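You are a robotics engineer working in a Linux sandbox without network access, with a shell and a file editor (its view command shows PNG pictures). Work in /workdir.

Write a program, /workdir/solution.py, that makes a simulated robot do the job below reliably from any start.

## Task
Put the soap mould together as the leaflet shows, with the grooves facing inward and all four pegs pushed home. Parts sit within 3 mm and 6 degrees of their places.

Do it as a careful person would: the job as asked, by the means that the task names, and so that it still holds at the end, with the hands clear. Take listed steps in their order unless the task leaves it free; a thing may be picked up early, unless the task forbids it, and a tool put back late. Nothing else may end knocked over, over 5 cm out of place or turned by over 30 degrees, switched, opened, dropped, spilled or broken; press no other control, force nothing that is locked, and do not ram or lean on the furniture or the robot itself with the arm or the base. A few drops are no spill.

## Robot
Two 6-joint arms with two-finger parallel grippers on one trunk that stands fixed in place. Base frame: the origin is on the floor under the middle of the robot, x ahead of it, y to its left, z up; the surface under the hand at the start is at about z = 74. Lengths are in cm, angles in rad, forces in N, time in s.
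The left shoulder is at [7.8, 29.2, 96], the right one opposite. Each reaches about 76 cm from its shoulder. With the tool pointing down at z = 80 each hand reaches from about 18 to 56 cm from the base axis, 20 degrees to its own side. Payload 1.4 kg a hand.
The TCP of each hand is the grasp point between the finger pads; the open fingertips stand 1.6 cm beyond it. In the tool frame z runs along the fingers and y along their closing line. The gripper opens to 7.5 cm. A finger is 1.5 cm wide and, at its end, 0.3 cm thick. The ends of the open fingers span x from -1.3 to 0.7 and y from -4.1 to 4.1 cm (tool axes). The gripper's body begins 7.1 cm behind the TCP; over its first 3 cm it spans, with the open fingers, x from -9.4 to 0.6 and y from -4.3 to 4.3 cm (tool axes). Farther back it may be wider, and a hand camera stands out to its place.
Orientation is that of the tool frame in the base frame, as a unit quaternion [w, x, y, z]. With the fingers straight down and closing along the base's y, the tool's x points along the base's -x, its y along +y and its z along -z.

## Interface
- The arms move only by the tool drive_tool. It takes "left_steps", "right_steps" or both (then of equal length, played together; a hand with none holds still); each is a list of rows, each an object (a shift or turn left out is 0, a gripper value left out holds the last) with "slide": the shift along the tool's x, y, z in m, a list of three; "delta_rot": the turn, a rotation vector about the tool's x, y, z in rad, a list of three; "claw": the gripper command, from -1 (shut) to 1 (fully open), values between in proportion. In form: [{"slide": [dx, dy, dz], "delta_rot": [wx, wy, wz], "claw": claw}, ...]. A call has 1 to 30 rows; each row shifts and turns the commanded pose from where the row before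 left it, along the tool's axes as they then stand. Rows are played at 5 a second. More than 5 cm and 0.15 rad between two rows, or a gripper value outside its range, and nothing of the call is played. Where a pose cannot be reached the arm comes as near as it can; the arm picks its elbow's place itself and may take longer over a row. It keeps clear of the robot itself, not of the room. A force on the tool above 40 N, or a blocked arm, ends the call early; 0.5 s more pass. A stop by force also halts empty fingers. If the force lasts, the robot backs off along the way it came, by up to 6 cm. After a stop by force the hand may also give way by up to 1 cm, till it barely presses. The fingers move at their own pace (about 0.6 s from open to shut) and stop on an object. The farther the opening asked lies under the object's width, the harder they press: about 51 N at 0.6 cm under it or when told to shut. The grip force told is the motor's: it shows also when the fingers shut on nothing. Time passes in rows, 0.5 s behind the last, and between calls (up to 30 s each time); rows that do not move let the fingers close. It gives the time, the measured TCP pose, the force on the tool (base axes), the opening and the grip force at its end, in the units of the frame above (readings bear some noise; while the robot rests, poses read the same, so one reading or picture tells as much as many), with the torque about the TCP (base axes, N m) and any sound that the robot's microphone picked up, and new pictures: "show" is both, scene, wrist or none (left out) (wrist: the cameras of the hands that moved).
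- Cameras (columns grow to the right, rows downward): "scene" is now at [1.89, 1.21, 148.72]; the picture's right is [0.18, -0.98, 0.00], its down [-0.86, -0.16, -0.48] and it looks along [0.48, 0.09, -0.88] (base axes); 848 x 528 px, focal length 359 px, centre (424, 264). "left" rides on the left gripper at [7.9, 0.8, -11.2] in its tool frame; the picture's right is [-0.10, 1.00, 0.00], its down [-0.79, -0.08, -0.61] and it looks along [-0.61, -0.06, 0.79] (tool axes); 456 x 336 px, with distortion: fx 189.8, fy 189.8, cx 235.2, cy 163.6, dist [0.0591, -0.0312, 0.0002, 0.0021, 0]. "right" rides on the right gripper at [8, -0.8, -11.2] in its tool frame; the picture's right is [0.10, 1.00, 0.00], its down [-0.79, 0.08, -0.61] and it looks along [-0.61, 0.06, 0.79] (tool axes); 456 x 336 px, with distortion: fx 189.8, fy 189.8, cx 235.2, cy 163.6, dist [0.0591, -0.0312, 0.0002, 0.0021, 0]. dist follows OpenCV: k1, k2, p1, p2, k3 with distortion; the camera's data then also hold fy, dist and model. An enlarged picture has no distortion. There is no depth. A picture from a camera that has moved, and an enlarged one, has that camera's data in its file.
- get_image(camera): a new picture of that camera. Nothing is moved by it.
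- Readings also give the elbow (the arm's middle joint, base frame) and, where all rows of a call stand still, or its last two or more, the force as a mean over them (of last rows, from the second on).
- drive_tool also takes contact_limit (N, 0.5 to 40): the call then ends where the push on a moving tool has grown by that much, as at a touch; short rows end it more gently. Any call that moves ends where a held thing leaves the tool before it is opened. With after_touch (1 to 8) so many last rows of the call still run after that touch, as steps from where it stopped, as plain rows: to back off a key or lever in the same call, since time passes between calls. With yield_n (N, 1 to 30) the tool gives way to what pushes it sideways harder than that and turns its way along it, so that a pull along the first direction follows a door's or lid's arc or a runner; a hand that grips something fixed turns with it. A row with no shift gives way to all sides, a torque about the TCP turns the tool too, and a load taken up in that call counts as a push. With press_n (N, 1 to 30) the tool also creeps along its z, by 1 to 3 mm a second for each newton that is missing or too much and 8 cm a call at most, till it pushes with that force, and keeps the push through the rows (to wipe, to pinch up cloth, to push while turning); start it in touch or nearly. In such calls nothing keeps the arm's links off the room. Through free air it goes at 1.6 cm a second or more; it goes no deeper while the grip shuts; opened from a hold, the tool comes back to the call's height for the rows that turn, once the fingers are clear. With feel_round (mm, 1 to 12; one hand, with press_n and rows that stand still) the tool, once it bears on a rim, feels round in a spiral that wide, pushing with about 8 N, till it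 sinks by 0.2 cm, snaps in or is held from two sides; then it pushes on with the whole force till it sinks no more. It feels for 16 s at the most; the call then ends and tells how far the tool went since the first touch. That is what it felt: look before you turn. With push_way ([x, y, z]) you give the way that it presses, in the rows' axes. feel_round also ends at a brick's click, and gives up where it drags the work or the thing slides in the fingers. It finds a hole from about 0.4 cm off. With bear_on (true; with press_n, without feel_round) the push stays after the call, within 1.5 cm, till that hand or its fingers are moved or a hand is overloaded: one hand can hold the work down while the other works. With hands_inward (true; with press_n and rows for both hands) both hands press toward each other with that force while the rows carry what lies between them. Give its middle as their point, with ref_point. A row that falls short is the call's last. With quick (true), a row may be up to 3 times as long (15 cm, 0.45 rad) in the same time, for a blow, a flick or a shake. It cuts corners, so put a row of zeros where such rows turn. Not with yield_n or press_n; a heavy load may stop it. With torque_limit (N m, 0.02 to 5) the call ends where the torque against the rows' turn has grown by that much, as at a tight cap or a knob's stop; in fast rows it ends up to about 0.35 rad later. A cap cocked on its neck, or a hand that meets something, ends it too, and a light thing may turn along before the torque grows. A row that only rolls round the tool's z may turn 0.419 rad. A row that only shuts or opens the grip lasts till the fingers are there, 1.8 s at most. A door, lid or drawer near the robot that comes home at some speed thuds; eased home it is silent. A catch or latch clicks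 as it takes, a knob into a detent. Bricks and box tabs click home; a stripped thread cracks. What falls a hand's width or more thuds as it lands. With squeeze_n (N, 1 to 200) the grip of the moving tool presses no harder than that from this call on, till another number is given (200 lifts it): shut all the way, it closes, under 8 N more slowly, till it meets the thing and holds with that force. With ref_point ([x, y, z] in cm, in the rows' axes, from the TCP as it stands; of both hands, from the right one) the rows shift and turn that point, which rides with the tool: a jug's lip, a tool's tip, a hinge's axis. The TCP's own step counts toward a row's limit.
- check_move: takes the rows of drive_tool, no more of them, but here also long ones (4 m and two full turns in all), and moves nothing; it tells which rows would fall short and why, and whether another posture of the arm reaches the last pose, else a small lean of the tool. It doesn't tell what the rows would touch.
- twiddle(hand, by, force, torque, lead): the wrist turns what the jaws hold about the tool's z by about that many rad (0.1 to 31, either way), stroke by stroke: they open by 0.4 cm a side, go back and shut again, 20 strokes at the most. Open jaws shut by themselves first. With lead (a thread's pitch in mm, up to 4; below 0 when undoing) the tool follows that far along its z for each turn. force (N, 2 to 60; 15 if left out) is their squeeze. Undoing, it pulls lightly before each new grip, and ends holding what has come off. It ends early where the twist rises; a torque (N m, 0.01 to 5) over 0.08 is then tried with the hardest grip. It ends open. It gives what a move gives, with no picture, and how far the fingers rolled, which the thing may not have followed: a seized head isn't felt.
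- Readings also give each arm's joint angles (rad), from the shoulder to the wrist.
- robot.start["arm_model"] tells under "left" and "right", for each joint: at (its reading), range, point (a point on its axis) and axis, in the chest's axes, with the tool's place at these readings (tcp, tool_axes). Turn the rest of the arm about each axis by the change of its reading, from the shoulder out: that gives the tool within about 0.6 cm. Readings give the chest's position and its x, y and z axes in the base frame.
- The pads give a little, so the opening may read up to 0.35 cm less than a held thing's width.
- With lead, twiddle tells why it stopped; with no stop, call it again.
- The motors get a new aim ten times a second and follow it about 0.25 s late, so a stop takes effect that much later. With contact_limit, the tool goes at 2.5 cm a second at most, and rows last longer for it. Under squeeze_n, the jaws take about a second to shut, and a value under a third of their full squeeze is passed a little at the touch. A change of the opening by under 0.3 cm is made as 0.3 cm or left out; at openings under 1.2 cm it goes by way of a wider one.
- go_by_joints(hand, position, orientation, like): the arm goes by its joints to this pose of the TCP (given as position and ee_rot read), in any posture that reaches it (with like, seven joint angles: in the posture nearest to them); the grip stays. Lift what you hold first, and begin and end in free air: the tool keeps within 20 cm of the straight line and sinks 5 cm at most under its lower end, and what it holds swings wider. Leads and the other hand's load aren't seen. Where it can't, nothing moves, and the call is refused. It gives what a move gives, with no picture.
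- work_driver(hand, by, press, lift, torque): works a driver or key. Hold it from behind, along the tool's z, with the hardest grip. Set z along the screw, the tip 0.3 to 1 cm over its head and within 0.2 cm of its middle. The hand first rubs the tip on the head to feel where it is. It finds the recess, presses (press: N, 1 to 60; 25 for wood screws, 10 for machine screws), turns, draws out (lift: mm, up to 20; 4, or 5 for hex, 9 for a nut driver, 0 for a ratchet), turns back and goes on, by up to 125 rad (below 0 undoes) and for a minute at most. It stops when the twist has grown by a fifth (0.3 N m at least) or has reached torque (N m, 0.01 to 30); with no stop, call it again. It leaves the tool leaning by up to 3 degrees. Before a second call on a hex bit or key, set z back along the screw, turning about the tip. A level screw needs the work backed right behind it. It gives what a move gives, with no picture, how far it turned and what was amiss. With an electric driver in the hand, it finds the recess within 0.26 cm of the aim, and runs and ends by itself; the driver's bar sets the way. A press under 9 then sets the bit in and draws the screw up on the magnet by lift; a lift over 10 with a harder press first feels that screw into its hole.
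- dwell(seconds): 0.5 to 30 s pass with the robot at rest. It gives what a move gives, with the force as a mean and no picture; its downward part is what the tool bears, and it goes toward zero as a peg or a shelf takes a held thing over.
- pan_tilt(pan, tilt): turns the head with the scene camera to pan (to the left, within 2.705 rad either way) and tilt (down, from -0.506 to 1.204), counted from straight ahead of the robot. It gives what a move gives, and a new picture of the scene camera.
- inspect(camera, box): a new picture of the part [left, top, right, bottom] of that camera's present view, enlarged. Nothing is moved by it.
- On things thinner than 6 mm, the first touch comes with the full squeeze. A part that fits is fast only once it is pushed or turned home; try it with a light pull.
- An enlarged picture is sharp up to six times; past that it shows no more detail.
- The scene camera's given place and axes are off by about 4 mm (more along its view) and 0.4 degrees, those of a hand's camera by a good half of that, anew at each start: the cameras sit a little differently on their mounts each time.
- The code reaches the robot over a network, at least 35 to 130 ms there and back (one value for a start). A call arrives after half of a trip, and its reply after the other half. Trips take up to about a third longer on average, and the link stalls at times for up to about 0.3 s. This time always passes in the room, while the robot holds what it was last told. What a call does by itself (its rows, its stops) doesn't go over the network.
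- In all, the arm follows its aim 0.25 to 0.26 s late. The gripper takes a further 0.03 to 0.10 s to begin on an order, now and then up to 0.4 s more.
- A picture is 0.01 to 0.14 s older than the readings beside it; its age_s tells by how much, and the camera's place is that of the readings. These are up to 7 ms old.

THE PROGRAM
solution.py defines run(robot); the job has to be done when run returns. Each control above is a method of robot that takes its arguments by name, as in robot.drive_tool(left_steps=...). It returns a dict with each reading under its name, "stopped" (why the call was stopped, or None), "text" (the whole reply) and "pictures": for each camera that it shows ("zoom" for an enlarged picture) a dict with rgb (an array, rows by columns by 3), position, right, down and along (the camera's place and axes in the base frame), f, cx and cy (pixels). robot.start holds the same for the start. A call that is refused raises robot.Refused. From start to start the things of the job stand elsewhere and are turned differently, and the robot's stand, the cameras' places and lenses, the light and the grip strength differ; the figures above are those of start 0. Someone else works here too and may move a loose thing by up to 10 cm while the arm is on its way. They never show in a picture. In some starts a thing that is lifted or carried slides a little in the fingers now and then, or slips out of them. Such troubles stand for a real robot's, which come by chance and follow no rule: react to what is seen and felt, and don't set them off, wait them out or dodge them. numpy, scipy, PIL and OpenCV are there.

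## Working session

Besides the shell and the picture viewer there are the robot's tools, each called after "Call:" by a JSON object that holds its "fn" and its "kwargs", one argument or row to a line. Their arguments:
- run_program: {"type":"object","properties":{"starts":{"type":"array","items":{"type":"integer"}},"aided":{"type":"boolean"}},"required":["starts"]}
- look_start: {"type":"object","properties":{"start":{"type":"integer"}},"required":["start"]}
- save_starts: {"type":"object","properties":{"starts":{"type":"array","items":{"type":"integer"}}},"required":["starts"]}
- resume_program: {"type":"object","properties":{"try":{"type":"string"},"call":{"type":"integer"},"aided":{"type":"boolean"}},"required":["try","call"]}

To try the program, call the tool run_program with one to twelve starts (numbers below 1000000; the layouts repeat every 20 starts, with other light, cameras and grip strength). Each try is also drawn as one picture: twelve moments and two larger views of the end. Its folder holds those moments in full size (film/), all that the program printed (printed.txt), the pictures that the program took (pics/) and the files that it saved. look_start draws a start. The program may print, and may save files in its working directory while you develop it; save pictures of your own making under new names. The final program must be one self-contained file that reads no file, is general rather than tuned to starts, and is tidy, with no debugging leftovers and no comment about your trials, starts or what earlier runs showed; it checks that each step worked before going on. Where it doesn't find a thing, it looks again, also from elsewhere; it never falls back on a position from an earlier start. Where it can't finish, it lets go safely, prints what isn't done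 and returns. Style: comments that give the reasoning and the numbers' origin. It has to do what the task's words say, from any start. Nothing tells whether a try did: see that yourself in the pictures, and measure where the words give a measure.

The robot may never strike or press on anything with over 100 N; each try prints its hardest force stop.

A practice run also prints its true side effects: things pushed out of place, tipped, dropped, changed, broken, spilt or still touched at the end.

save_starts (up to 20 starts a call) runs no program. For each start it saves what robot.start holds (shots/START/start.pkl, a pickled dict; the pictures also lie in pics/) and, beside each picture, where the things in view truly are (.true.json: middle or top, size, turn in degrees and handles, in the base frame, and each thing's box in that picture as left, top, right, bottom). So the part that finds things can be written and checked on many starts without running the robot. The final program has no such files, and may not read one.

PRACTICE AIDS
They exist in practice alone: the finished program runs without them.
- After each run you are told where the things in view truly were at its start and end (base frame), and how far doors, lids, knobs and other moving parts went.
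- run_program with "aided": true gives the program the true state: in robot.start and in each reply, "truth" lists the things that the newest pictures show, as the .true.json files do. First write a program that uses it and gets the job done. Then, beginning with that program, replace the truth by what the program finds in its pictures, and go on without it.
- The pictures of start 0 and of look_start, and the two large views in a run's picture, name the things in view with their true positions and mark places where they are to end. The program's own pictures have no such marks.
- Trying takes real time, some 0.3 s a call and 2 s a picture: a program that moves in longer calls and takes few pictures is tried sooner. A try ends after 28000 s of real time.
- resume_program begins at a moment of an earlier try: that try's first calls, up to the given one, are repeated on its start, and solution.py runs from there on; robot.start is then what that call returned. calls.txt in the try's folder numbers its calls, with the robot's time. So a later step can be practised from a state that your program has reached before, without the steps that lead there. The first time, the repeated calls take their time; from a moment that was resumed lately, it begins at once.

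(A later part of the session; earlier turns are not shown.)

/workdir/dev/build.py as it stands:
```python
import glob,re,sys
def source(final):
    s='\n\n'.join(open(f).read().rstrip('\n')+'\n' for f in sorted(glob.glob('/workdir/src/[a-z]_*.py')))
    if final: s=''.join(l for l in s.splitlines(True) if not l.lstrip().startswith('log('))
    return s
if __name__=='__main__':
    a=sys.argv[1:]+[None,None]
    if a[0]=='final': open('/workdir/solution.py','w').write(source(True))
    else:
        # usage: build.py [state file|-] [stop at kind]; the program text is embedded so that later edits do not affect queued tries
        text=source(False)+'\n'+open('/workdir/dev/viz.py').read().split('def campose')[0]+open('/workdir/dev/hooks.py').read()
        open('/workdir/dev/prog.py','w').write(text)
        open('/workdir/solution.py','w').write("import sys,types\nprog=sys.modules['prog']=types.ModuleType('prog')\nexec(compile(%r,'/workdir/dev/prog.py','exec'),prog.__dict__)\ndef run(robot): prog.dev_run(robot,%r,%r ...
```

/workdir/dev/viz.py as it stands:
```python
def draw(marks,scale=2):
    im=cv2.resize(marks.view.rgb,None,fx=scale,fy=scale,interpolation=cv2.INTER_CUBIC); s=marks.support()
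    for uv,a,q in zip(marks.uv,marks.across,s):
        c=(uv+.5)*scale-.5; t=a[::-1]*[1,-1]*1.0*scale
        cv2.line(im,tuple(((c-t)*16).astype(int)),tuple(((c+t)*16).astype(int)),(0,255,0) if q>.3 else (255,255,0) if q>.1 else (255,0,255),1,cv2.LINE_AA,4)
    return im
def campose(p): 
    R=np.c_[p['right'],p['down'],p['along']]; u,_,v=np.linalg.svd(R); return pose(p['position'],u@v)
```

Call:
{"fn": "run_program", "kwargs": {
  "starts": [109,110,111,112,113,114,115,116,117,118]
}}

```text
start 109: the program ran to its end; ended at 957 s after 1045 calls; force stops 0; side effects: none; picture: runs/055_start109/film.png
truly, at the start (base frame, cm): soap mould base middle [43.0, 15.3, 74.9], turned -89.0 degrees; mould end board middle [45.0, -5.7, 77.6], turned -90.0 degrees; mould side board middle [43.3, 36.0, 76.5], turned 5.0 degrees; long divider middle [47.9, 48.6, 77.1], turned -15.0 degrees; top batten middle [59.6, 17.0, 74.6], turned -97.0 degrees; mould end board middle [57.6, -10.3, 77.6], turned -95.0 degrees; mould side board middle [45.5, 41.5, 76.5], turned 0.0 degrees; long divider middle [49.0, 52.7, 77.1], turned -15.0 degrees; top batten middle [50.2, 67.3, 74.6], turned 0.0 degrees; short divider middle [34.9, -12.9, 77.1], turned -87.0 degrees; mould peg middle [60.8, -16.8, 78.2], turned -94.0 degrees; short divider middle [35.1, -16.6, 77.1], turned -87.0 degrees; mould peg middle [60.6, -20.5, 78.2], turned -94.0 degrees; short divider middle [35.2, -20.3, 77.1], turned -87.0 degrees; mould peg middle [60.3, -24.2, 78.2], turned -94.0 degrees; short divider middle [35.4, -24.0, 77.1], turned -87.0 degrees
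truly, at the end (base frame, cm): soap mould base middle [40.5, 15.1, 74.9], turned -88.0 degrees; mould end board middle [40.1, 28.0, 78.8], turned 92.0 degrees; mould side board middle [32.2, 14.8, 78.3], turned 92.0 degrees; long divider middle [43.1, 15.2, 78.3], turned -88.0 degrees; top batten middle [45.6, 15.2, 81.4], turned -88.0 degrees; mould end board middle [40.8, 2.2, 78.8], turned -89.0 degrees; mould side board middle [48.7, 15.3, 78.3], turned -89.0 degrees; long divider middle [38.0, 15.1, 78.3], turned -88.0 degrees; top batten middle [35.5, 15.0, 81.4], turned -88.0 degrees; short divider middle [40.8, 7.7, 78.3], turned -88.0 degrees; mould peg middle [31.4, 2.0, 79.5], turned -14.0 degrees; short divider middle [40.5, 17.5, 78.3], turned -88.0 degrees; mould peg middle [50.2, 2.5, 79.5], turned -59.0 degrees; short divider middle [40.7, 12.7, 78.3], turned -89.0 degrees; mould peg middle [30.7, 27.7, 79.5], turned -13.0 degrees; short divider middle [40.4, 22.4, 78.3], turned -88.0 degrees

start 110: the program ran to its end; ended at 770 s after 893 calls; force stops 0; side effects: none; picture: runs/055_start110/film.png
truly, at the start (base frame, cm): soap mould base middle [40.2, 10.8, 74.9], turned -92.0 degrees; mould end board middle [54.8, -11.1, 77.6], turned -87.0 degrees; mould side board middle [42.5, 33.2, 76.5], turned 1.0 degrees; long divider middle [49.3, 45.4, 77.1], turned 3.0 degrees; top batten middle [59.1, 12.3, 74.6], turned -91.0 degrees; mould end board middle [41.3, -16.9, 77.6], turned -90.0 degrees; mould side board middle [44.4, 39.2, 76.5], turned 0.0 degrees; long divider middle [49.1, 49.6, 77.1], turned 3.0 degrees; top batten middle [55.2, 61.8, 74.6], turned -173.0 degrees; short divider middle [42.5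, -23.4, 77.1], turned -88.0 degrees; mould peg middle [61.2, -16.8, 78.2], turned -72.0 degrees; short divider middle [42.6, -27.1, 77.1], turned -88.0 degrees; mould peg middle [62.4, -20.3, 78.2], turned -72.0 degrees; short divider middle [42.7, -30.8, 77.1], turned -88.0 degrees; mould peg middle [63.6, -23.8, 78.2], turned -72.0 degrees; short divider middle [42.8, -34.5, 77.1], turned -88.0 degrees
truly, at the end (base frame, cm): soap mould base middle [38.1, 10.6, 74.9], turned -91.0 degrees; mould end board middle [37.8, -2.3, 78.8], turned -91.0 degrees; mould side board middle [29.9, 10.9, 78.3], turned 89.0 degrees; long divider middle [40.7, 10.6, 78.3], turned -91.0 degrees; top batten middle [43.2, 10.5, 81.4], turned -91.0 degrees; mould end board middle [38.3, 23.5, 78.8], turned 89.0 degrees; mould side board middle [46.3, 10.4, 78.3], turned -91.0 degrees; long divider middle [35.6, 10.7, 78.3], turned -91.0 degrees; top batten middle [33.0, 10.8, 81.4], turned 89.0 degrees; short divider middle [38.0, 3.3, 78.3], turned -92.0 degrees; mould peg middle [47.1, -2.4, 79.5], turned -106.0 degrees; short divider middle [38.0, 8.2, 78.3], turned -92.0 degrees; mould peg middle [28.5, -2.0, 79.5], turned 14.0 degrees; short divider middle [38.2, 13.1, 78.3], turned -91.0 degrees; mould peg middle [29.1, 23.7, 79.5], turned -16.0 degrees; short divider middle [38.2, 18.0, 78.3], turned -92.0 degrees

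start 111: the program ran to its end; ended at 864 s after 1006 calls; force stops 0; side effects: none; picture: runs/055_start111/film.png
truly, at the start (base frame, cm): soap mould base middle [48.1, 24.7, 74.9], turned -92.0 degrees; mould end board middle [70.6, 17.1, 77.6], turned 175.0 degrees; mould side board middle [51.8, 47.1, 76.5], turned -175.0 degrees; long divider middle [44.9, 57.8, 77.1], turned -1.0 degrees; top batten middle [64.9, 13.0, 74.6], turned 94.0 degrees; mould end board middle [45.8, 1.9, 77.6], turned -98.0 degrees; mould side board middle [50.1, 52.5, 76.5], turned 1.0 degrees; long divider middle [45.0, 62.0, 77.1], turned -1.0 degrees; top batten middle [49.1, 74.1, 74.6], turned -23.0 degrees; short divider middle [44.6, -10.3, 77.1], turned -103.0 degrees; mould peg middle [60.5, -5.2, 78.2], turned -102.0 degrees; short divider middle [43.7, -13.9, 77.1], turned -103.0 degrees; mould peg middle [59.7, -8.9, 78.2], turned -102.0 degrees; short divider middle [42.8, -17.5, 77.1], turned -103.0 degrees; mould peg middle [58.9, -12.5, 78.2], turned -102.0 degrees; short divider middle [42.0, -21.1, 77.1], turned -103.0 degrees
truly, at the end (base frame, cm): soap mould base middle [43.1, 25.0, 74.9], turned -92.0 degrees; mould end board middle [42.6, 12.2, 78.8], turned -92.0 degrees; mould side board middle [35.0, 25.4, 78.3], turned 88.0 degrees; long divider middle [45.7, 24.9, 78.3], turned -92.0 degrees; top batten middle [48.3, 24.9, 81.4], turned 88.0 degrees; mould end board middle [43.6, 37.9, 78.8], turned 88.0 degrees; mould side board middle [51.2, 24.7, 78.3], turned -92.0 degrees; long divider middle [40.6, 25.1, 78.3], turned -92.0 degrees; top batten middle [38.0, 25.3, 81.4], turned -92.0 degrees; short divider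 middle [42.8, 17.7, 78.3], turned -92.0 degrees; mould peg middle [53.0, 37.6, 79.5], turned -136.0 degrees; short divider middle [43.1, 22.6, 78.3], turned -92.0 degrees; mould peg middle [34.4, 38.2, 79.5], turned -107.0 degrees; short divider middle [43.3, 27.5, 78.3], turned -92.0 degrees; mould peg middle [33.3, 12.5, 79.5], turned -16.0 degrees; short divider middle [43.5, 32.4, 78.3], turned -93.0 degrees
Trouble: the peg 2 is no longer in the right hand
Trouble: the batten 2 is no longer in the left hand

start 112: the program ran to its end; ended at 927 s after 1011 calls; force stops 0; side effects: none; picture: runs/055_start112/film.png
truly, at the start (base frame, cm): soap mould base middle [45.5, 6.9, 74.9], turned -87.0 degrees; mould end board middle [56.8, -16.6, 77.6], turned 94.0 degrees; mould side board middle [48.2, 27.2, 76.5], turned 179.0 degrees; long divider middle [45.1, 36.2, 77.1], turned 6.0 degrees; top batten middle [64.0, 8.1, 74.6], turned -77.0 degrees; mould end board middle [50.0, -20.9, 77.6], turned -90.0 degrees; mould side board middle [51.0, 31.1, 76.5], turned 0.0 degrees; long divider middle [44.7, 40.4, 77.1], turned 6.0 degrees; top batten middle [49.2, 57.6, 74.6], turned -141.0 degrees; short divider middle [45.1, -31.5, 77.1], turned -123.0 degrees; mould peg middle [68.2, -23.7, 78.2], turned -105.0 degrees; short divider middle [43.1, -34.6, 77.1], turned -123.0 degrees; mould peg middle [67.3, -27.3, 78.2], turned -105.0 degrees; short divider middle [41.1, -37.7, 77.1], turned -123.0 degrees; mould peg middle [66.3, -30.8, 78.2], turned -105.0 degrees; short divider middle [39.1, -40.8, 77.1], turned -123.0 degrees
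truly, at the end (base frame, cm): soap mould base middle [43.1, 6.5, 74.9], turned -86.0 degrees; mould end board middle [42.3, 19.4, 78.8], turned 94.0 degrees; mould side board middle [34.9, 5.9, 78.3], turned 94.0 degrees; long divider middle [40.6, 6.3, 78.3], turned -87.0 degrees; top batten middle [38.1, 6.1, 81.4], turned -86.0 degrees; mould end board middle [43.9, -6.4, 78.8], turned -86.0 degrees; mould side board middle [51.3, 7.0, 78.3], turned -86.0 degrees; long divider middle [45.7, 6.6, 78.3], turned -86.0 degrees; top batten middle [48.2, 6.9, 81.5], turned 94.0 degrees; short divider middle [43.2, 4.1, 78.3], turned -86.0 degrees; mould peg middle [53.2, -5.7, 79.5], turned -131.0 degrees; short divider middle [42.9, 9.0, 78.3], turned -86.0 degrees; mould peg middle [34.6, -7.0, 79.5], turned -11.0 degrees; short divider middle [43.5, -0.8, 78.3], turned -86.0 degrees; mould peg middle [33.0, 18.8, 79.5], turned -11.0 degrees; short divider middle [42.6, 13.8, 78.3], turned -86.0 degrees
Trouble: the short divider 2 is no longer in the right hand
Trouble: the short divider 2 is no longer in the right hand
Trouble: the short divider 4 is no longer in the right hand

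start 113: the program ran to its end; ended at 839 s after 1013 calls; force stops 0; side effects: none; picture: runs/055_start113/film.png
truly, at the start (base frame, cm): soap mould base middle [40.5, 22.0, 74.9], turned 87.0 degrees; mould end board middle [53.6, 0.3, 77.6], turned -81.0 degrees; mould side board middle [48.2, 42.0, 76.5], turned 3.0 degrees; long divider middle [43.2, 53.8, 77.1], turned -1.0 degrees; top batten middle [62.2, 20.1, 74.6], turned -86.0 degrees; mould end board middle [37.8, -6.6, 77.6], turned -97.0 degrees; mould side board middle [45.8, 47.6, 76.5], turned -5.0 degrees; long divider middle [43.3, 58.0, 77.1], turned -1.0 degrees; top batten middle [54.3, 67.7, 74.6], turned 172.0 degrees; short divider middle [38.3, -15.4, 77.1], turned -93.0 degrees; mould peg middle [58.9, -7.1, 78.2], turned -121.0 degrees; short divider middle [38.1, -19.1, 77.1], turned -93.0 degrees; mould peg middle [57.0, -10.3, 78.2], turned -121.0 degrees; short divider middle [37.9, -22.8, 77.1], turned -93.0 degrees; mould peg middle [55.1, -13.5, 78.2], turned -121.0 degrees; short divider middle [37.8, -26.5, 77.1], turned -93.0 degrees
truly, at the end (base frame, cm): soap mould base middle [39.2, 22.1, 74.9], turned 88.0 degrees; mould end board middle [38.7, 9.2, 78.8], turned -93.0 degrees; mould side board middle [47.4, 21.7, 78.3], turned -92.0 degrees; long divider middle [41.9, 21.9, 78.3], turned -92.0 degrees; top batten middle [44.4, 21.8, 81.5], turned -93.0 degrees; mould end board middle [39.8, 35.0, 78.8], turned 88.0 degrees; mould side board middle [31.1, 22.4, 78.3], turned 87.0 degrees; long divider middle [36.8, 22.2, 78.3], turned -92.0 degrees; top batten middle [34.2, 22.2, 81.4], turned 87.0 degrees; short divider middle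 [39.0, 14.7, 78.3], turned -92.0 degrees; mould peg middle [49.1, 34.6, 79.5], turned -152.0 degrees; short divider middle [39.2, 19.6, 78.3], turned -93.0 degrees; mould peg middle [30.5, 35.4, 79.5], turned -3.0 degrees; short divider middle [39.7, 29.4, 78.3], turned -93.0 degrees; mould peg middle [29.4, 9.7, 79.5], turned -48.0 degrees; short divider middle [39.5, 24.5, 78.3], turned -93.0 degrees

start 114: the program ran to its end; ended at 977 s after 1076 calls; force stops 0; side effects: none; picture: runs/055_start114/film.png
truly, at the start (base frame, cm): soap mould base middle [43.6, 20.7, 74.9], turned -101.0 degrees; mould end board middle [62.1, -10.3, 77.6], turned 13.0 degrees; mould side board middle [46.4, 42.3, 76.5], turned 0.0 degrees; long divider middle [46.6, 52.6, 77.1], turned 9.0 degrees; top batten middle [63.9, 24.3, 74.6], turned -100.0 degrees; mould end board middle [40.2, -4.4, 77.6], turned -92.0 degrees; mould side board middle [47.7, 46.9, 76.5], turned 0.0 degrees; long divider middle [46.0, 56.7, 77.1], turned 9.0 degrees; top batten middle [50.4, 69.1, 74.6], turned -24.0 degrees; short divider middle [35.1, -12.3, 77.1], turned -77.0 degrees; mould peg middle [52.4, -16.5, 78.2], turned -76.0 degrees; short divider middle [35.9, -15.9, 77.1], turned -77.0 degrees; mould peg middle [53.3, -20.1, 78.2], turned -76.0 degrees; short divider middle [36.8, -19.5, 77.1], turned -77.0 degrees; mould peg middle [54.2, -23.7, 78.2], turned -76.0 degrees; short divider middle [37.6, -23.1, 77.1], turned -77.0 degrees
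truly, at the end (base frame, cm): soap mould base middle [39.6, 21.6, 74.9], turned -101.0 degrees; mould end board middle [37.1, 9.0, 78.8], turned -101.0 degrees; mould side board middle [31.6, 23.2, 78.3], turned 79.0 degrees; long divider middle [42.1, 21.2, 78.3], turned -101.0 degrees; top batten middle [44.7, 20.7, 81.4], turned -101.0 degrees; mould end board middle [42.1, 34.3, 78.8], turned 79.0 degrees; mould side board middle [47.6, 20.1, 78.3], turned -101.0 degrees; long divider middle [37.1, 22.1, 78.3], turned -101.0 degrees; top batten middle [34.6, 22.7, 81.4], turned -101.0 degrees; short divider middle [38.2, 14.4, 78.3], turned -101.0 degrees; mould peg middle [51.2, 32.6, 79.5], turned -101.0 degrees; short divider middle [39.2, 19.2, 78.3], turned -101.0 degrees; mould peg middle [33.0, 36.2, 79.5], turned -163.0 degrees; short divider middle [41.1, 28.9, 78.3], turned -101.0 degrees; mould peg middle [28.0, 10.7, 79.5], turned 34.0 degrees; short divider middle [40.1, 24.0, 78.3], turned -101.0 degrees
Trouble: the short divider 1 may have left its place

start 115: the program ran to its end; ended at 839 s after 915 calls; force stops 0; side effects: none; picture: runs/055_start115/film.png
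truly, at the start (base frame, cm): soap mould base middle [37.6, 24.2, 74.9], turned -91.0 degrees; mould end board middle [40.3, 2.0, 77.6], turned -106.0 degrees; mould side board middle [44.0, 43.3, 76.5], turned 0.0 degrees; long divider middle [42.1, 53.3, 77.1], turned -7.0 degrees; top batten middle [57.0, 16.2, 74.6], turned -83.0 degrees; mould end board middle [44.9, -6.1, 77.6], turned 98.0 degrees; mould side board middle [43.1, 47.6, 76.5], turned -3.0 degrees; long divider middle [42.6, 57.5, 77.1], turned -7.0 degrees; top batten middle [48.4, 69.8, 74.6], turned 178.0 degrees; short divider middle [33.2, -15.6, 77.1], turned -109.0 degrees; mould peg middle [49.6, -13.3, 78.2], turned -60.0 degrees; short divider middle [32.0, -19.1, 77.1], turned -109.0 degrees; mould peg middle [51.4, -16.6, 78.2], turned -60.0 degrees; short divider middle [30.8, -22.6, 77.1], turned -109.0 degrees; mould peg middle [53.3, -19.8, 78.2], turned -60.0 degrees; short divider middle [29.6, -26.1, 77.1], turned -109.0 degrees
truly, at the end (base frame, cm): soap mould base middle [37.6, 24.2, 74.9], turned -91.0 degrees; mould end board middle [37.4, 11.3, 78.8], turned -91.0 degrees; mould side board middle [45.7, 24.1, 78.3], turned -91.0 degrees; long divider middle [40.2, 24.2, 78.3], turned -91.0 degrees; top batten middle [42.7, 24.2, 81.4], turned -91.0 degrees; mould end board middle [37.8, 37.1, 78.8], turned 89.0 degrees; mould side board middle [29.4, 24.4, 78.3], turned 89.0 degrees; long divider middle [35.1, 24.2, 78.3], turned -91.0 degrees; top batten middle [32.5, 24.4, 81.4], turned 89.0 degrees; short divider middle [37.4, 16.9, 78.3], turned -91.0 degrees; mould peg middle [47.1, 36.9, 79.5], turned -76.0 degrees; short divider middle [37.6, 21.8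, 78.3], turned -91.0 degrees; mould peg middle [28.5, 37.4, 79.5], turned 59.0 degrees; short divider middle [37.8, 31.5, 78.3], turned -91.0 degrees; mould peg middle [28.1, 11.4, 79.5], turned 29.0 degrees; short divider middle [37.7, 26.7, 78.3], turned -91.0 degrees
Trouble: the peg 3 is no longer in the left hand

start 116: the program ran to its end; ended at 752 s after 830 calls; force stops 0; side effects: none; picture: runs/055_start116/film.png
truly, at the start (base frame, cm): soap mould base middle [41.8, 23.8, 74.9], turned -90.0 degrees; mould end board middle [39.5, 4.4, 77.6], turned -92.0 degrees; mould side board middle [39.1, 45.6, 76.5], turned -1.0 degrees; long divider middle [47.5, 56.9, 77.1], turned -9.0 degrees; top batten middle [58.0, 26.9, 74.6], turned -94.0 degrees; mould end board middle [38.6, -0.2, 77.6], turned -95.0 degrees; mould side board middle [40.7, 49.9, 76.5], turned -4.0 degrees; long divider middle [48.2, 61.0, 77.1], turned -9.0 degrees; top batten middle [49.3, 71.9, 74.6], turned -170.0 degrees; short divider middle [31.1, -6.4, 77.1], turned -86.0 degrees; mould peg middle [49.8, -7.0, 78.2], turned -79.0 degrees; short divider middle [31.3, -10.1, 77.1], turned -86.0 degrees; mould peg middle [50.5, -10.6, 78.2], turned -79.0 degrees; short divider middle [31.6, -13.8, 77.1], turned -86.0 degrees; mould peg middle [51.2, -14.3, 78.2], turned -79.0 degrees; short divider middle [31.8, -17.5, 77.1], turned -86.0 degrees
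truly, at the end (base frame, cm): soap mould base middle [41.8, 23.8, 74.9], turned -90.0 degrees; mould end board middle [41.8, 36.7, 78.8], turned 90.0 degrees; mould side board middle [33.8, 23.9, 78.3], turned 90.0 degrees; long divider middle [44.5, 23.8, 78.3], turned -90.0 degrees; top batten middle [47.0, 23.9, 81.4], turned 90.0 degrees; mould end board middle [41.9, 10.9, 78.8], turned -90.0 degrees; mould side board middle [50.0, 23.8, 78.3], turned -90.0 degrees; long divider middle [39.4, 23.9, 78.3], turned -90.0 degrees; top batten middle [36.9, 23.9, 81.4], turned 90.0 degrees; short divider middle [42.0, 21.4, 78.3], turned -90.0 degrees; mould peg middle [51.2, 11.0, 79.5], turned -120.0 degrees; short divider middle [41.9, 16.5, 78.3], turned -90.0 degrees; mould peg middle [51.2, 36.8, 79.5], turned -89.0 degrees; short divider middle [42.0, 26.3, 78.3], turned -90.0 degrees; mould peg middle [32.5, 36.7, 79.5], turned 30.0 degrees; short divider middle [42.0, 31.2, 78.3], turned 90.0 degrees

start 117: the program ran to its end; ended at 858 s after 977 calls; force stops 0; side effects: none; picture: runs/055_start117/film.png
truly, at the start (base frame, cm): soap mould base middle [45.9, 12.2, 74.9], turned -90.0 degrees; mould end board middle [39.9, -17.0, 77.6], turned -90.0 degrees; mould side board middle [50.3, 32.6, 76.5], turned 3.0 degrees; long divider middle [51.7, 43.2, 77.1], turned 18.0 degrees; top batten middle [61.4, 4.2, 74.6], turned -94.0 degrees; mould end board middle [43.2, -43.1, 77.6], turned -75.0 degrees; mould side board middle [45.5, 36.5, 76.5], turned 0.0 degrees; long divider middle [50.4, 47.2, 77.1], turned 18.0 degrees; top batten middle [46.2, 62.8, 74.6], turned 142.0 degrees; short divider middle [40.0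, -21.6, 77.1], turned -90.0 degrees; mould peg middle [63.8, -18.8, 78.2], turned -75.0 degrees; short divider middle [40.0, -25.3, 77.1], turned -90.0 degrees; mould peg middle [64.7, -22.4, 78.2], turned -75.0 degrees; short divider middle [40.0, -29.0, 77.1], turned -90.0 degrees; mould peg middle [65.7, -26.0, 78.2], turned -75.0 degrees; short divider middle [40.0, -32.7, 77.1], turned -90.0 degrees
truly, at the end (base frame, cm): soap mould base middle [39.6, 12.2, 74.9], turned -91.0 degrees; mould end board middle [39.9, 25.1, 78.8], turned 89.0 degrees; mould side board middle [47.8, 12.0, 78.3], turned -91.0 degrees; long divider middle [42.2, 12.1, 78.3], turned -91.0 degrees; top batten middle [34.6, 12.3, 81.4], turned -91.0 degrees; mould end board middle [39.4, -0.7, 78.8], turned -91.0 degrees; mould side board middle [31.5, 12.3, 78.3], turned 89.0 degrees; long divider middle [37.1, 12.2, 78.3], turned -91.0 degrees; top batten middle [44.8, 12.2, 81.4], turned 89.0 degrees; short divider middle [39.6, 4.8, 78.3], turned -91.0 degrees; mould peg middle [49.2, 24.9, 79.5], turned 44.0 degrees; short divider middle [39.6, 9.7, 78.3], turned -91.0 degrees; mould peg middle [48.8, -0.8, 79.5], turned -91.0 degrees; short divider middle [39.8, 14.7, 78.3], turned -91.0 degrees; mould peg middle [30.6, 25.3, 79.5], turned -16.0 degrees; short divider middle [39.8, 19.5, 78.3], turned -91.0 degrees

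start 118: the program ran to its end; ended at 915 s after 1010 calls; force stops 0; side effects: none; picture: runs/055_start118/film.png
truly, at the start (base frame, cm): soap mould base middle [43.5, 4.8, 74.9], turned -110.0 degrees; mould end board middle [74.1, -32.9, 77.6], turned -36.0 degrees; mould side board middle [42.7, 28.9, 76.5], turned 0.0 degrees; long divider middle [41.5, 34.2, 77.1], turned 9.0 degrees; top batten middle [63.7, 0.0, 74.6], turned 94.0 degrees; mould end board middle [39.6, -18.9, 77.6], turned -82.0 degrees; mould side board middle [46.7, 55.5, 76.5], turned -173.0 degrees; long divider middle [40.9, 38.3, 77.1], turned 9.0 degrees; top batten middle [49.0, 48.4, 74.6], turned 7.0 degrees; short divider middle [39.9, -29.3, 77.1], turned -104.0 degrees; mould peg middle [55.4, -29.3, 78.2], turned -66.0 degrees; short divider middle [39.0, -32.9, 77.1], turned -104.0 degrees; mould peg middle [57.0, -32.6, 78.2], turned -66.0 degrees; short divider middle [38.2, -36.5, 77.1], turned -104.0 degrees; mould peg middle [58.5, -36.0, 78.2], turned -66.0 degrees; short divider middle [37.3, -40.1, 77.1], turned -104.0 degrees
truly, at the end (base frame, cm): soap mould base middle [42.6, 5.1, 74.9], turned -110.0 degrees; mould end board middle [38.3, -7.0, 78.8], turned -110.0 degrees; mould side board middle [35.0, 8.0, 78.3], turned 70.0 degrees; long divider middle [45.1, 4.3, 78.3], turned -110.0 degrees; top batten middle [37.9, 6.8, 81.4], turned 70.0 degrees; mould end board middle [47.1, 17.3, 78.8], turned 70.0 degrees; mould side board middle [50.3, 2.4, 78.3], turned -110.0 degrees; long divider middle [40.3, 6.0, 78.3], turned -110.0 degrees; top batten middle [47.5, 3.5, 81.4], turned -110.0 degrees; short divider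 middle [40.3, -1.8, 78.3], turned -110.0 degrees; mould peg middle [47.0, -10.2, 79.5], turned -125.0 degrees; short divider middle [41.9, 2.8, 78.3], turned -110.0 degrees; mould peg middle [29.6, -3.7, 79.5], turned 25.0 degrees; short divider middle [43.6, 7.4, 78.3], turned -110.0 degrees; mould peg middle [38.4, 20.5, 79.5], turned 55.0 degrees; short divider middle [45.2, 12.1, 78.3], turned -110.0 degrees
```

```bash
cd /workdir; for s in 111 112 115; do echo == $s; grep -B4 -A9 "TROUBLE" runs/055_start$s/log.txt | grep -v "examined\|STATE\|fallen\|in seat" | cut -c1-150; done
```

```text
== 111
 800    move r 4 gap 3.57 by [0.95 0.30 -3.24] lag [-0.05  0.01  0.16 | 0.0  0.1 -0.1] F [-2, 0, 0] 
 802    look 104 r un 3 sup 0.68 0.64 low 0.42 hand [-0.02  0.01  0.01 | 0.0  0.0 -0.0] peg block [ 0.00  0.00  0.00 | 0.0 -0.0 -0.0] 0.67
 803    move r 2 open 0.0 gap 1.44 by [0.05 -0.01 -0.16] lag [-0.00 -0.02  0.03 | 0.1 -0.2 -0.2] F [2, 1, 2] 
 805    move r 5 gap 0.00 by [0.01 0.01 3.09] lag [-0.03 -0.05 -0.14 |-0.0 -0.0 -0.0] F [0, 0, -1] stopped in row 5 (right hand): the held thing left 
 805 TROUBLE the peg 2 is no longer in the right hand 
 806    move r 2 open 2.0 gap 1.99 by [0.00 0.00 0.00] lag [ 0.01 -0.01 -0.09 | 0.0  0.0  0.0] F [-1, 0, 0] 
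 811    move r 30 gap 1.99 by [-46.66 -43.51 13.42] lag [ 0.01 -0.02 -0.06 | 0.0  0.0  0.1] F [0, 2, -1] 
--
1514    look 182 l un 0 sup 0.45 0.54 low 0.41 hand [ 0.00  0.00 -0.01 |-0.1  0.0  0.0] batten 2 [-0.00  0.00 -0.00 | 0.0 -0.0  0.0] 0.57
1515    move l 2 open 0.0 gap 1.89 by [0.05 0.02 -0.01] lag [-0.05 -0.02  0.00 |-0.1 -0.4  0.2] F [1, 1, 2] 
1517    move l 2 gap 1.89 by [-0.07 0.05 0.86] lag [-0.12 -0.13 -0.28 |-0.3  0.3  0.4] F [2, 2, -1] 
1519    move l 22 gap 0.00 by [-6.57 -39.73 10.89] lag [ 6.45 39.58 -3.02 | 2.1  2.2 86.6] F [-1, -1, -1] stopped in row 5 (left hand): the held thing
1519 TROUBLE the batten 2 is no longer in the left hand 
1520    move l 2 open 2.0 gap 1.99 by [0.00 0.00 0.00] lag [-0.01  0.00 -0.03 |-0.1  0.0 -0.0] F [-1, -1, 0] 
1523    move l 16 gap 1.99 by [-32.65 -11.67 14.16] lag [ 0.10  0.06 -0.02 |-0.1 -0.2 -0.3] F [0, 2, 1] 
1530 search batten 2 0.67 False [47.25 68.12 74.00] 173.85 0.00
== 112
1073    move r 2 open 0.0 gap 0.39 by [0.12 -0.04 -0.10] lag [-0.02  0.05  0.12 |-0.2  0.1 -0.1] F [0, 0, 0] 
1074    move r 4 gap 0.39 by [-0.03 -0.03 2.20] lag [-0.07  0.05 -0.06 |-0.1  0.3 -0.1] F [0, 0, -2] 
1080    SOUND heard thud
1080    move r 23 gap 0.00 by [1.61 47.49 8.77] lag [ 7.12 -17.60  1.56 |-0.4  0.5 -12.8] F [0, 0, -1] stopped in row 16 (right hand): the held thing 
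1080 TROUBLE the short divider 2 is no longer in the right hand 
1081    move r 2 open 2.0 gap 1.99 by [0.00 0.00 0.00] lag [ 0.00  0.00  0.00 | 0.0  0.0  0.0] F [0, 1, 0] 
1087    move r 29 gap 1.99 by [-37.41 -47.97 6.41] lag [-0.09  0.01 -0.05 |-0.1  0.0 -0.1] F [1, 0, 1] 
--
1128    look 132 r un 3 sup 0.39 0.50 low 0.36 hand [ 0.08  0.04 -0.02 | 0.1  0.0  0.1] short divider 2 [-0.00  0.02  0.01 |-0.0  0.1 -0.0] 0.42
1130    move r 2 open 0.0 gap 4.88 by [0.01 0.08 -0.12] lag [ 0.05 -0.13  0.02 |-0.3  0.1 -0.1] F [-1, 0, 0] 
1131    move r 2 gap 4.88 by [-0.00 -0.01 0.80] lag [ 0.11 -0.19 -0.23 | 0.0 -0.0 -0.1] F [-1, 0, -1] 
1135    move r 32 gap 0.00 by [-25.48 17.82 18.89] lag [24.48 -16.61 -7.63 |11.8 40.6 -137.7] F [1, -1, 1] stopped in row 9 (right hand): the held thi
1135 TROUBLE the short divider 2 is no longer in the right hand 
1136    move r 2 open 2.0 gap 1.99 by [0.00 0.00 0.00] lag [ 0.01  0.02  0.10 | 0.0 -0.1 -0.0] F [-1, 0, 0] 
1142    move r 29 gap 1.99 by [-43.20 -43.84 10.41] lag [ 0.00  0.02 -0.18 | 0.0 -0.1  0.1] F [1, -1, 0] 
--
1289    look 147 r un 3 sup 0.51 0.56 low 0.45 hand [ 0.00  0.10 -0.03 |-0.0 -0.0 -0.0] short rack [-0.00 -0.00  0.00 | 0.0  0.0  0.0] 0.45
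1291    move r 2 open 0.0 gap 0.43 by [0.02 -0.08 -0.06] lag [-0.01  0.08 -0.06 | 0.0  0.1  0.0] F [0, 0, 1] 
1293    move r 4 gap 0.43 by [-0.01 0.01 2.13] lag [ 0.02  0.08  0.04 | 0.0 -0.0  0.2] F [1, 1, -1] 
1295    move r 19 gap 0.00 by [-2.23 35.89 8.84] lag [ 2.15 -35.90 -3.09 |-1.1  0.2 -36.6] F [-2, 1, -1] stopped in row 4 (right hand): the held thing
1295 TROUBLE the short divider 4 is no longer in the right hand 
1296    move r 2 open 2.0 gap 1.99 by [0.00 0.00 0.00] lag [ 0.02  0.02 -0.01 |-0.0 -0.0 -0.0] F [0, 0, 0] 
1299    move r 18 gap 1.99 by [-32.92 -24.77 11.26] lag [-0.10 -0.03  0.04 | 0.1  0.3 -0.2] F [0, 2, 0] 
1305 search short divider 4 1.00 False [45.46 -31.11 74.60] -33.10 0.61
== 115
 500    move l 4 gap 3.64 by [0.90 -1.15 -2.88] lag [ 0.03  0.04  0.21 |-0.3 -0.0  0.0] F [-2, 2, 0] 
 501    look 57 l un 3 sup 0.54 0.60 low 0.60 hand [-0.00  0.10  0.02 | 0.0  0.1 -0.0] peg block [-0.00  0.01  0.00 |-0.0 -0.0  0.0] 0.60
 503    move l 2 open 0.0 gap 1.42 by [-0.03 -0.04 -0.21] lag [ 0.03 -0.04  0.16 |-0.1 -0.0  0.0] F [-2, 2, 0] 
 505    move l 5 gap 0.00 by [0.06 -0.02 3.04] lag [ 0.11  0.01  0.02 |-0.1  0.1  0.3] F [2, -1, 0] stopped in row 5 (left hand): the held thing left 
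 505 TROUBLE the peg 3 is no longer in the left hand 
 507    move l 2 open 2.0 gap 2.00 by [0.00 0.00 0.00] lag [-0.01 -0.02 -0.01 | 0.0  0.0  0.0] F [1, -1, -1] 
 507 swing 0.35 0.00 0.35
 514    move l 42 gap 2.00 by [-38.56 73.49 11.90] lag [ 0.02  0.05 -0.15 | 0.1  0.0 -0.1] F [1, 2, 0] 
 521 search peg 3 1.00 False [51.21 -16.18 74.50] 29.38 0.96
```

```bash
cd /workdir; cp -r src src_055; python dev/build.py -; ls STOP 2>/dev/null
```

```text
(no output)
```

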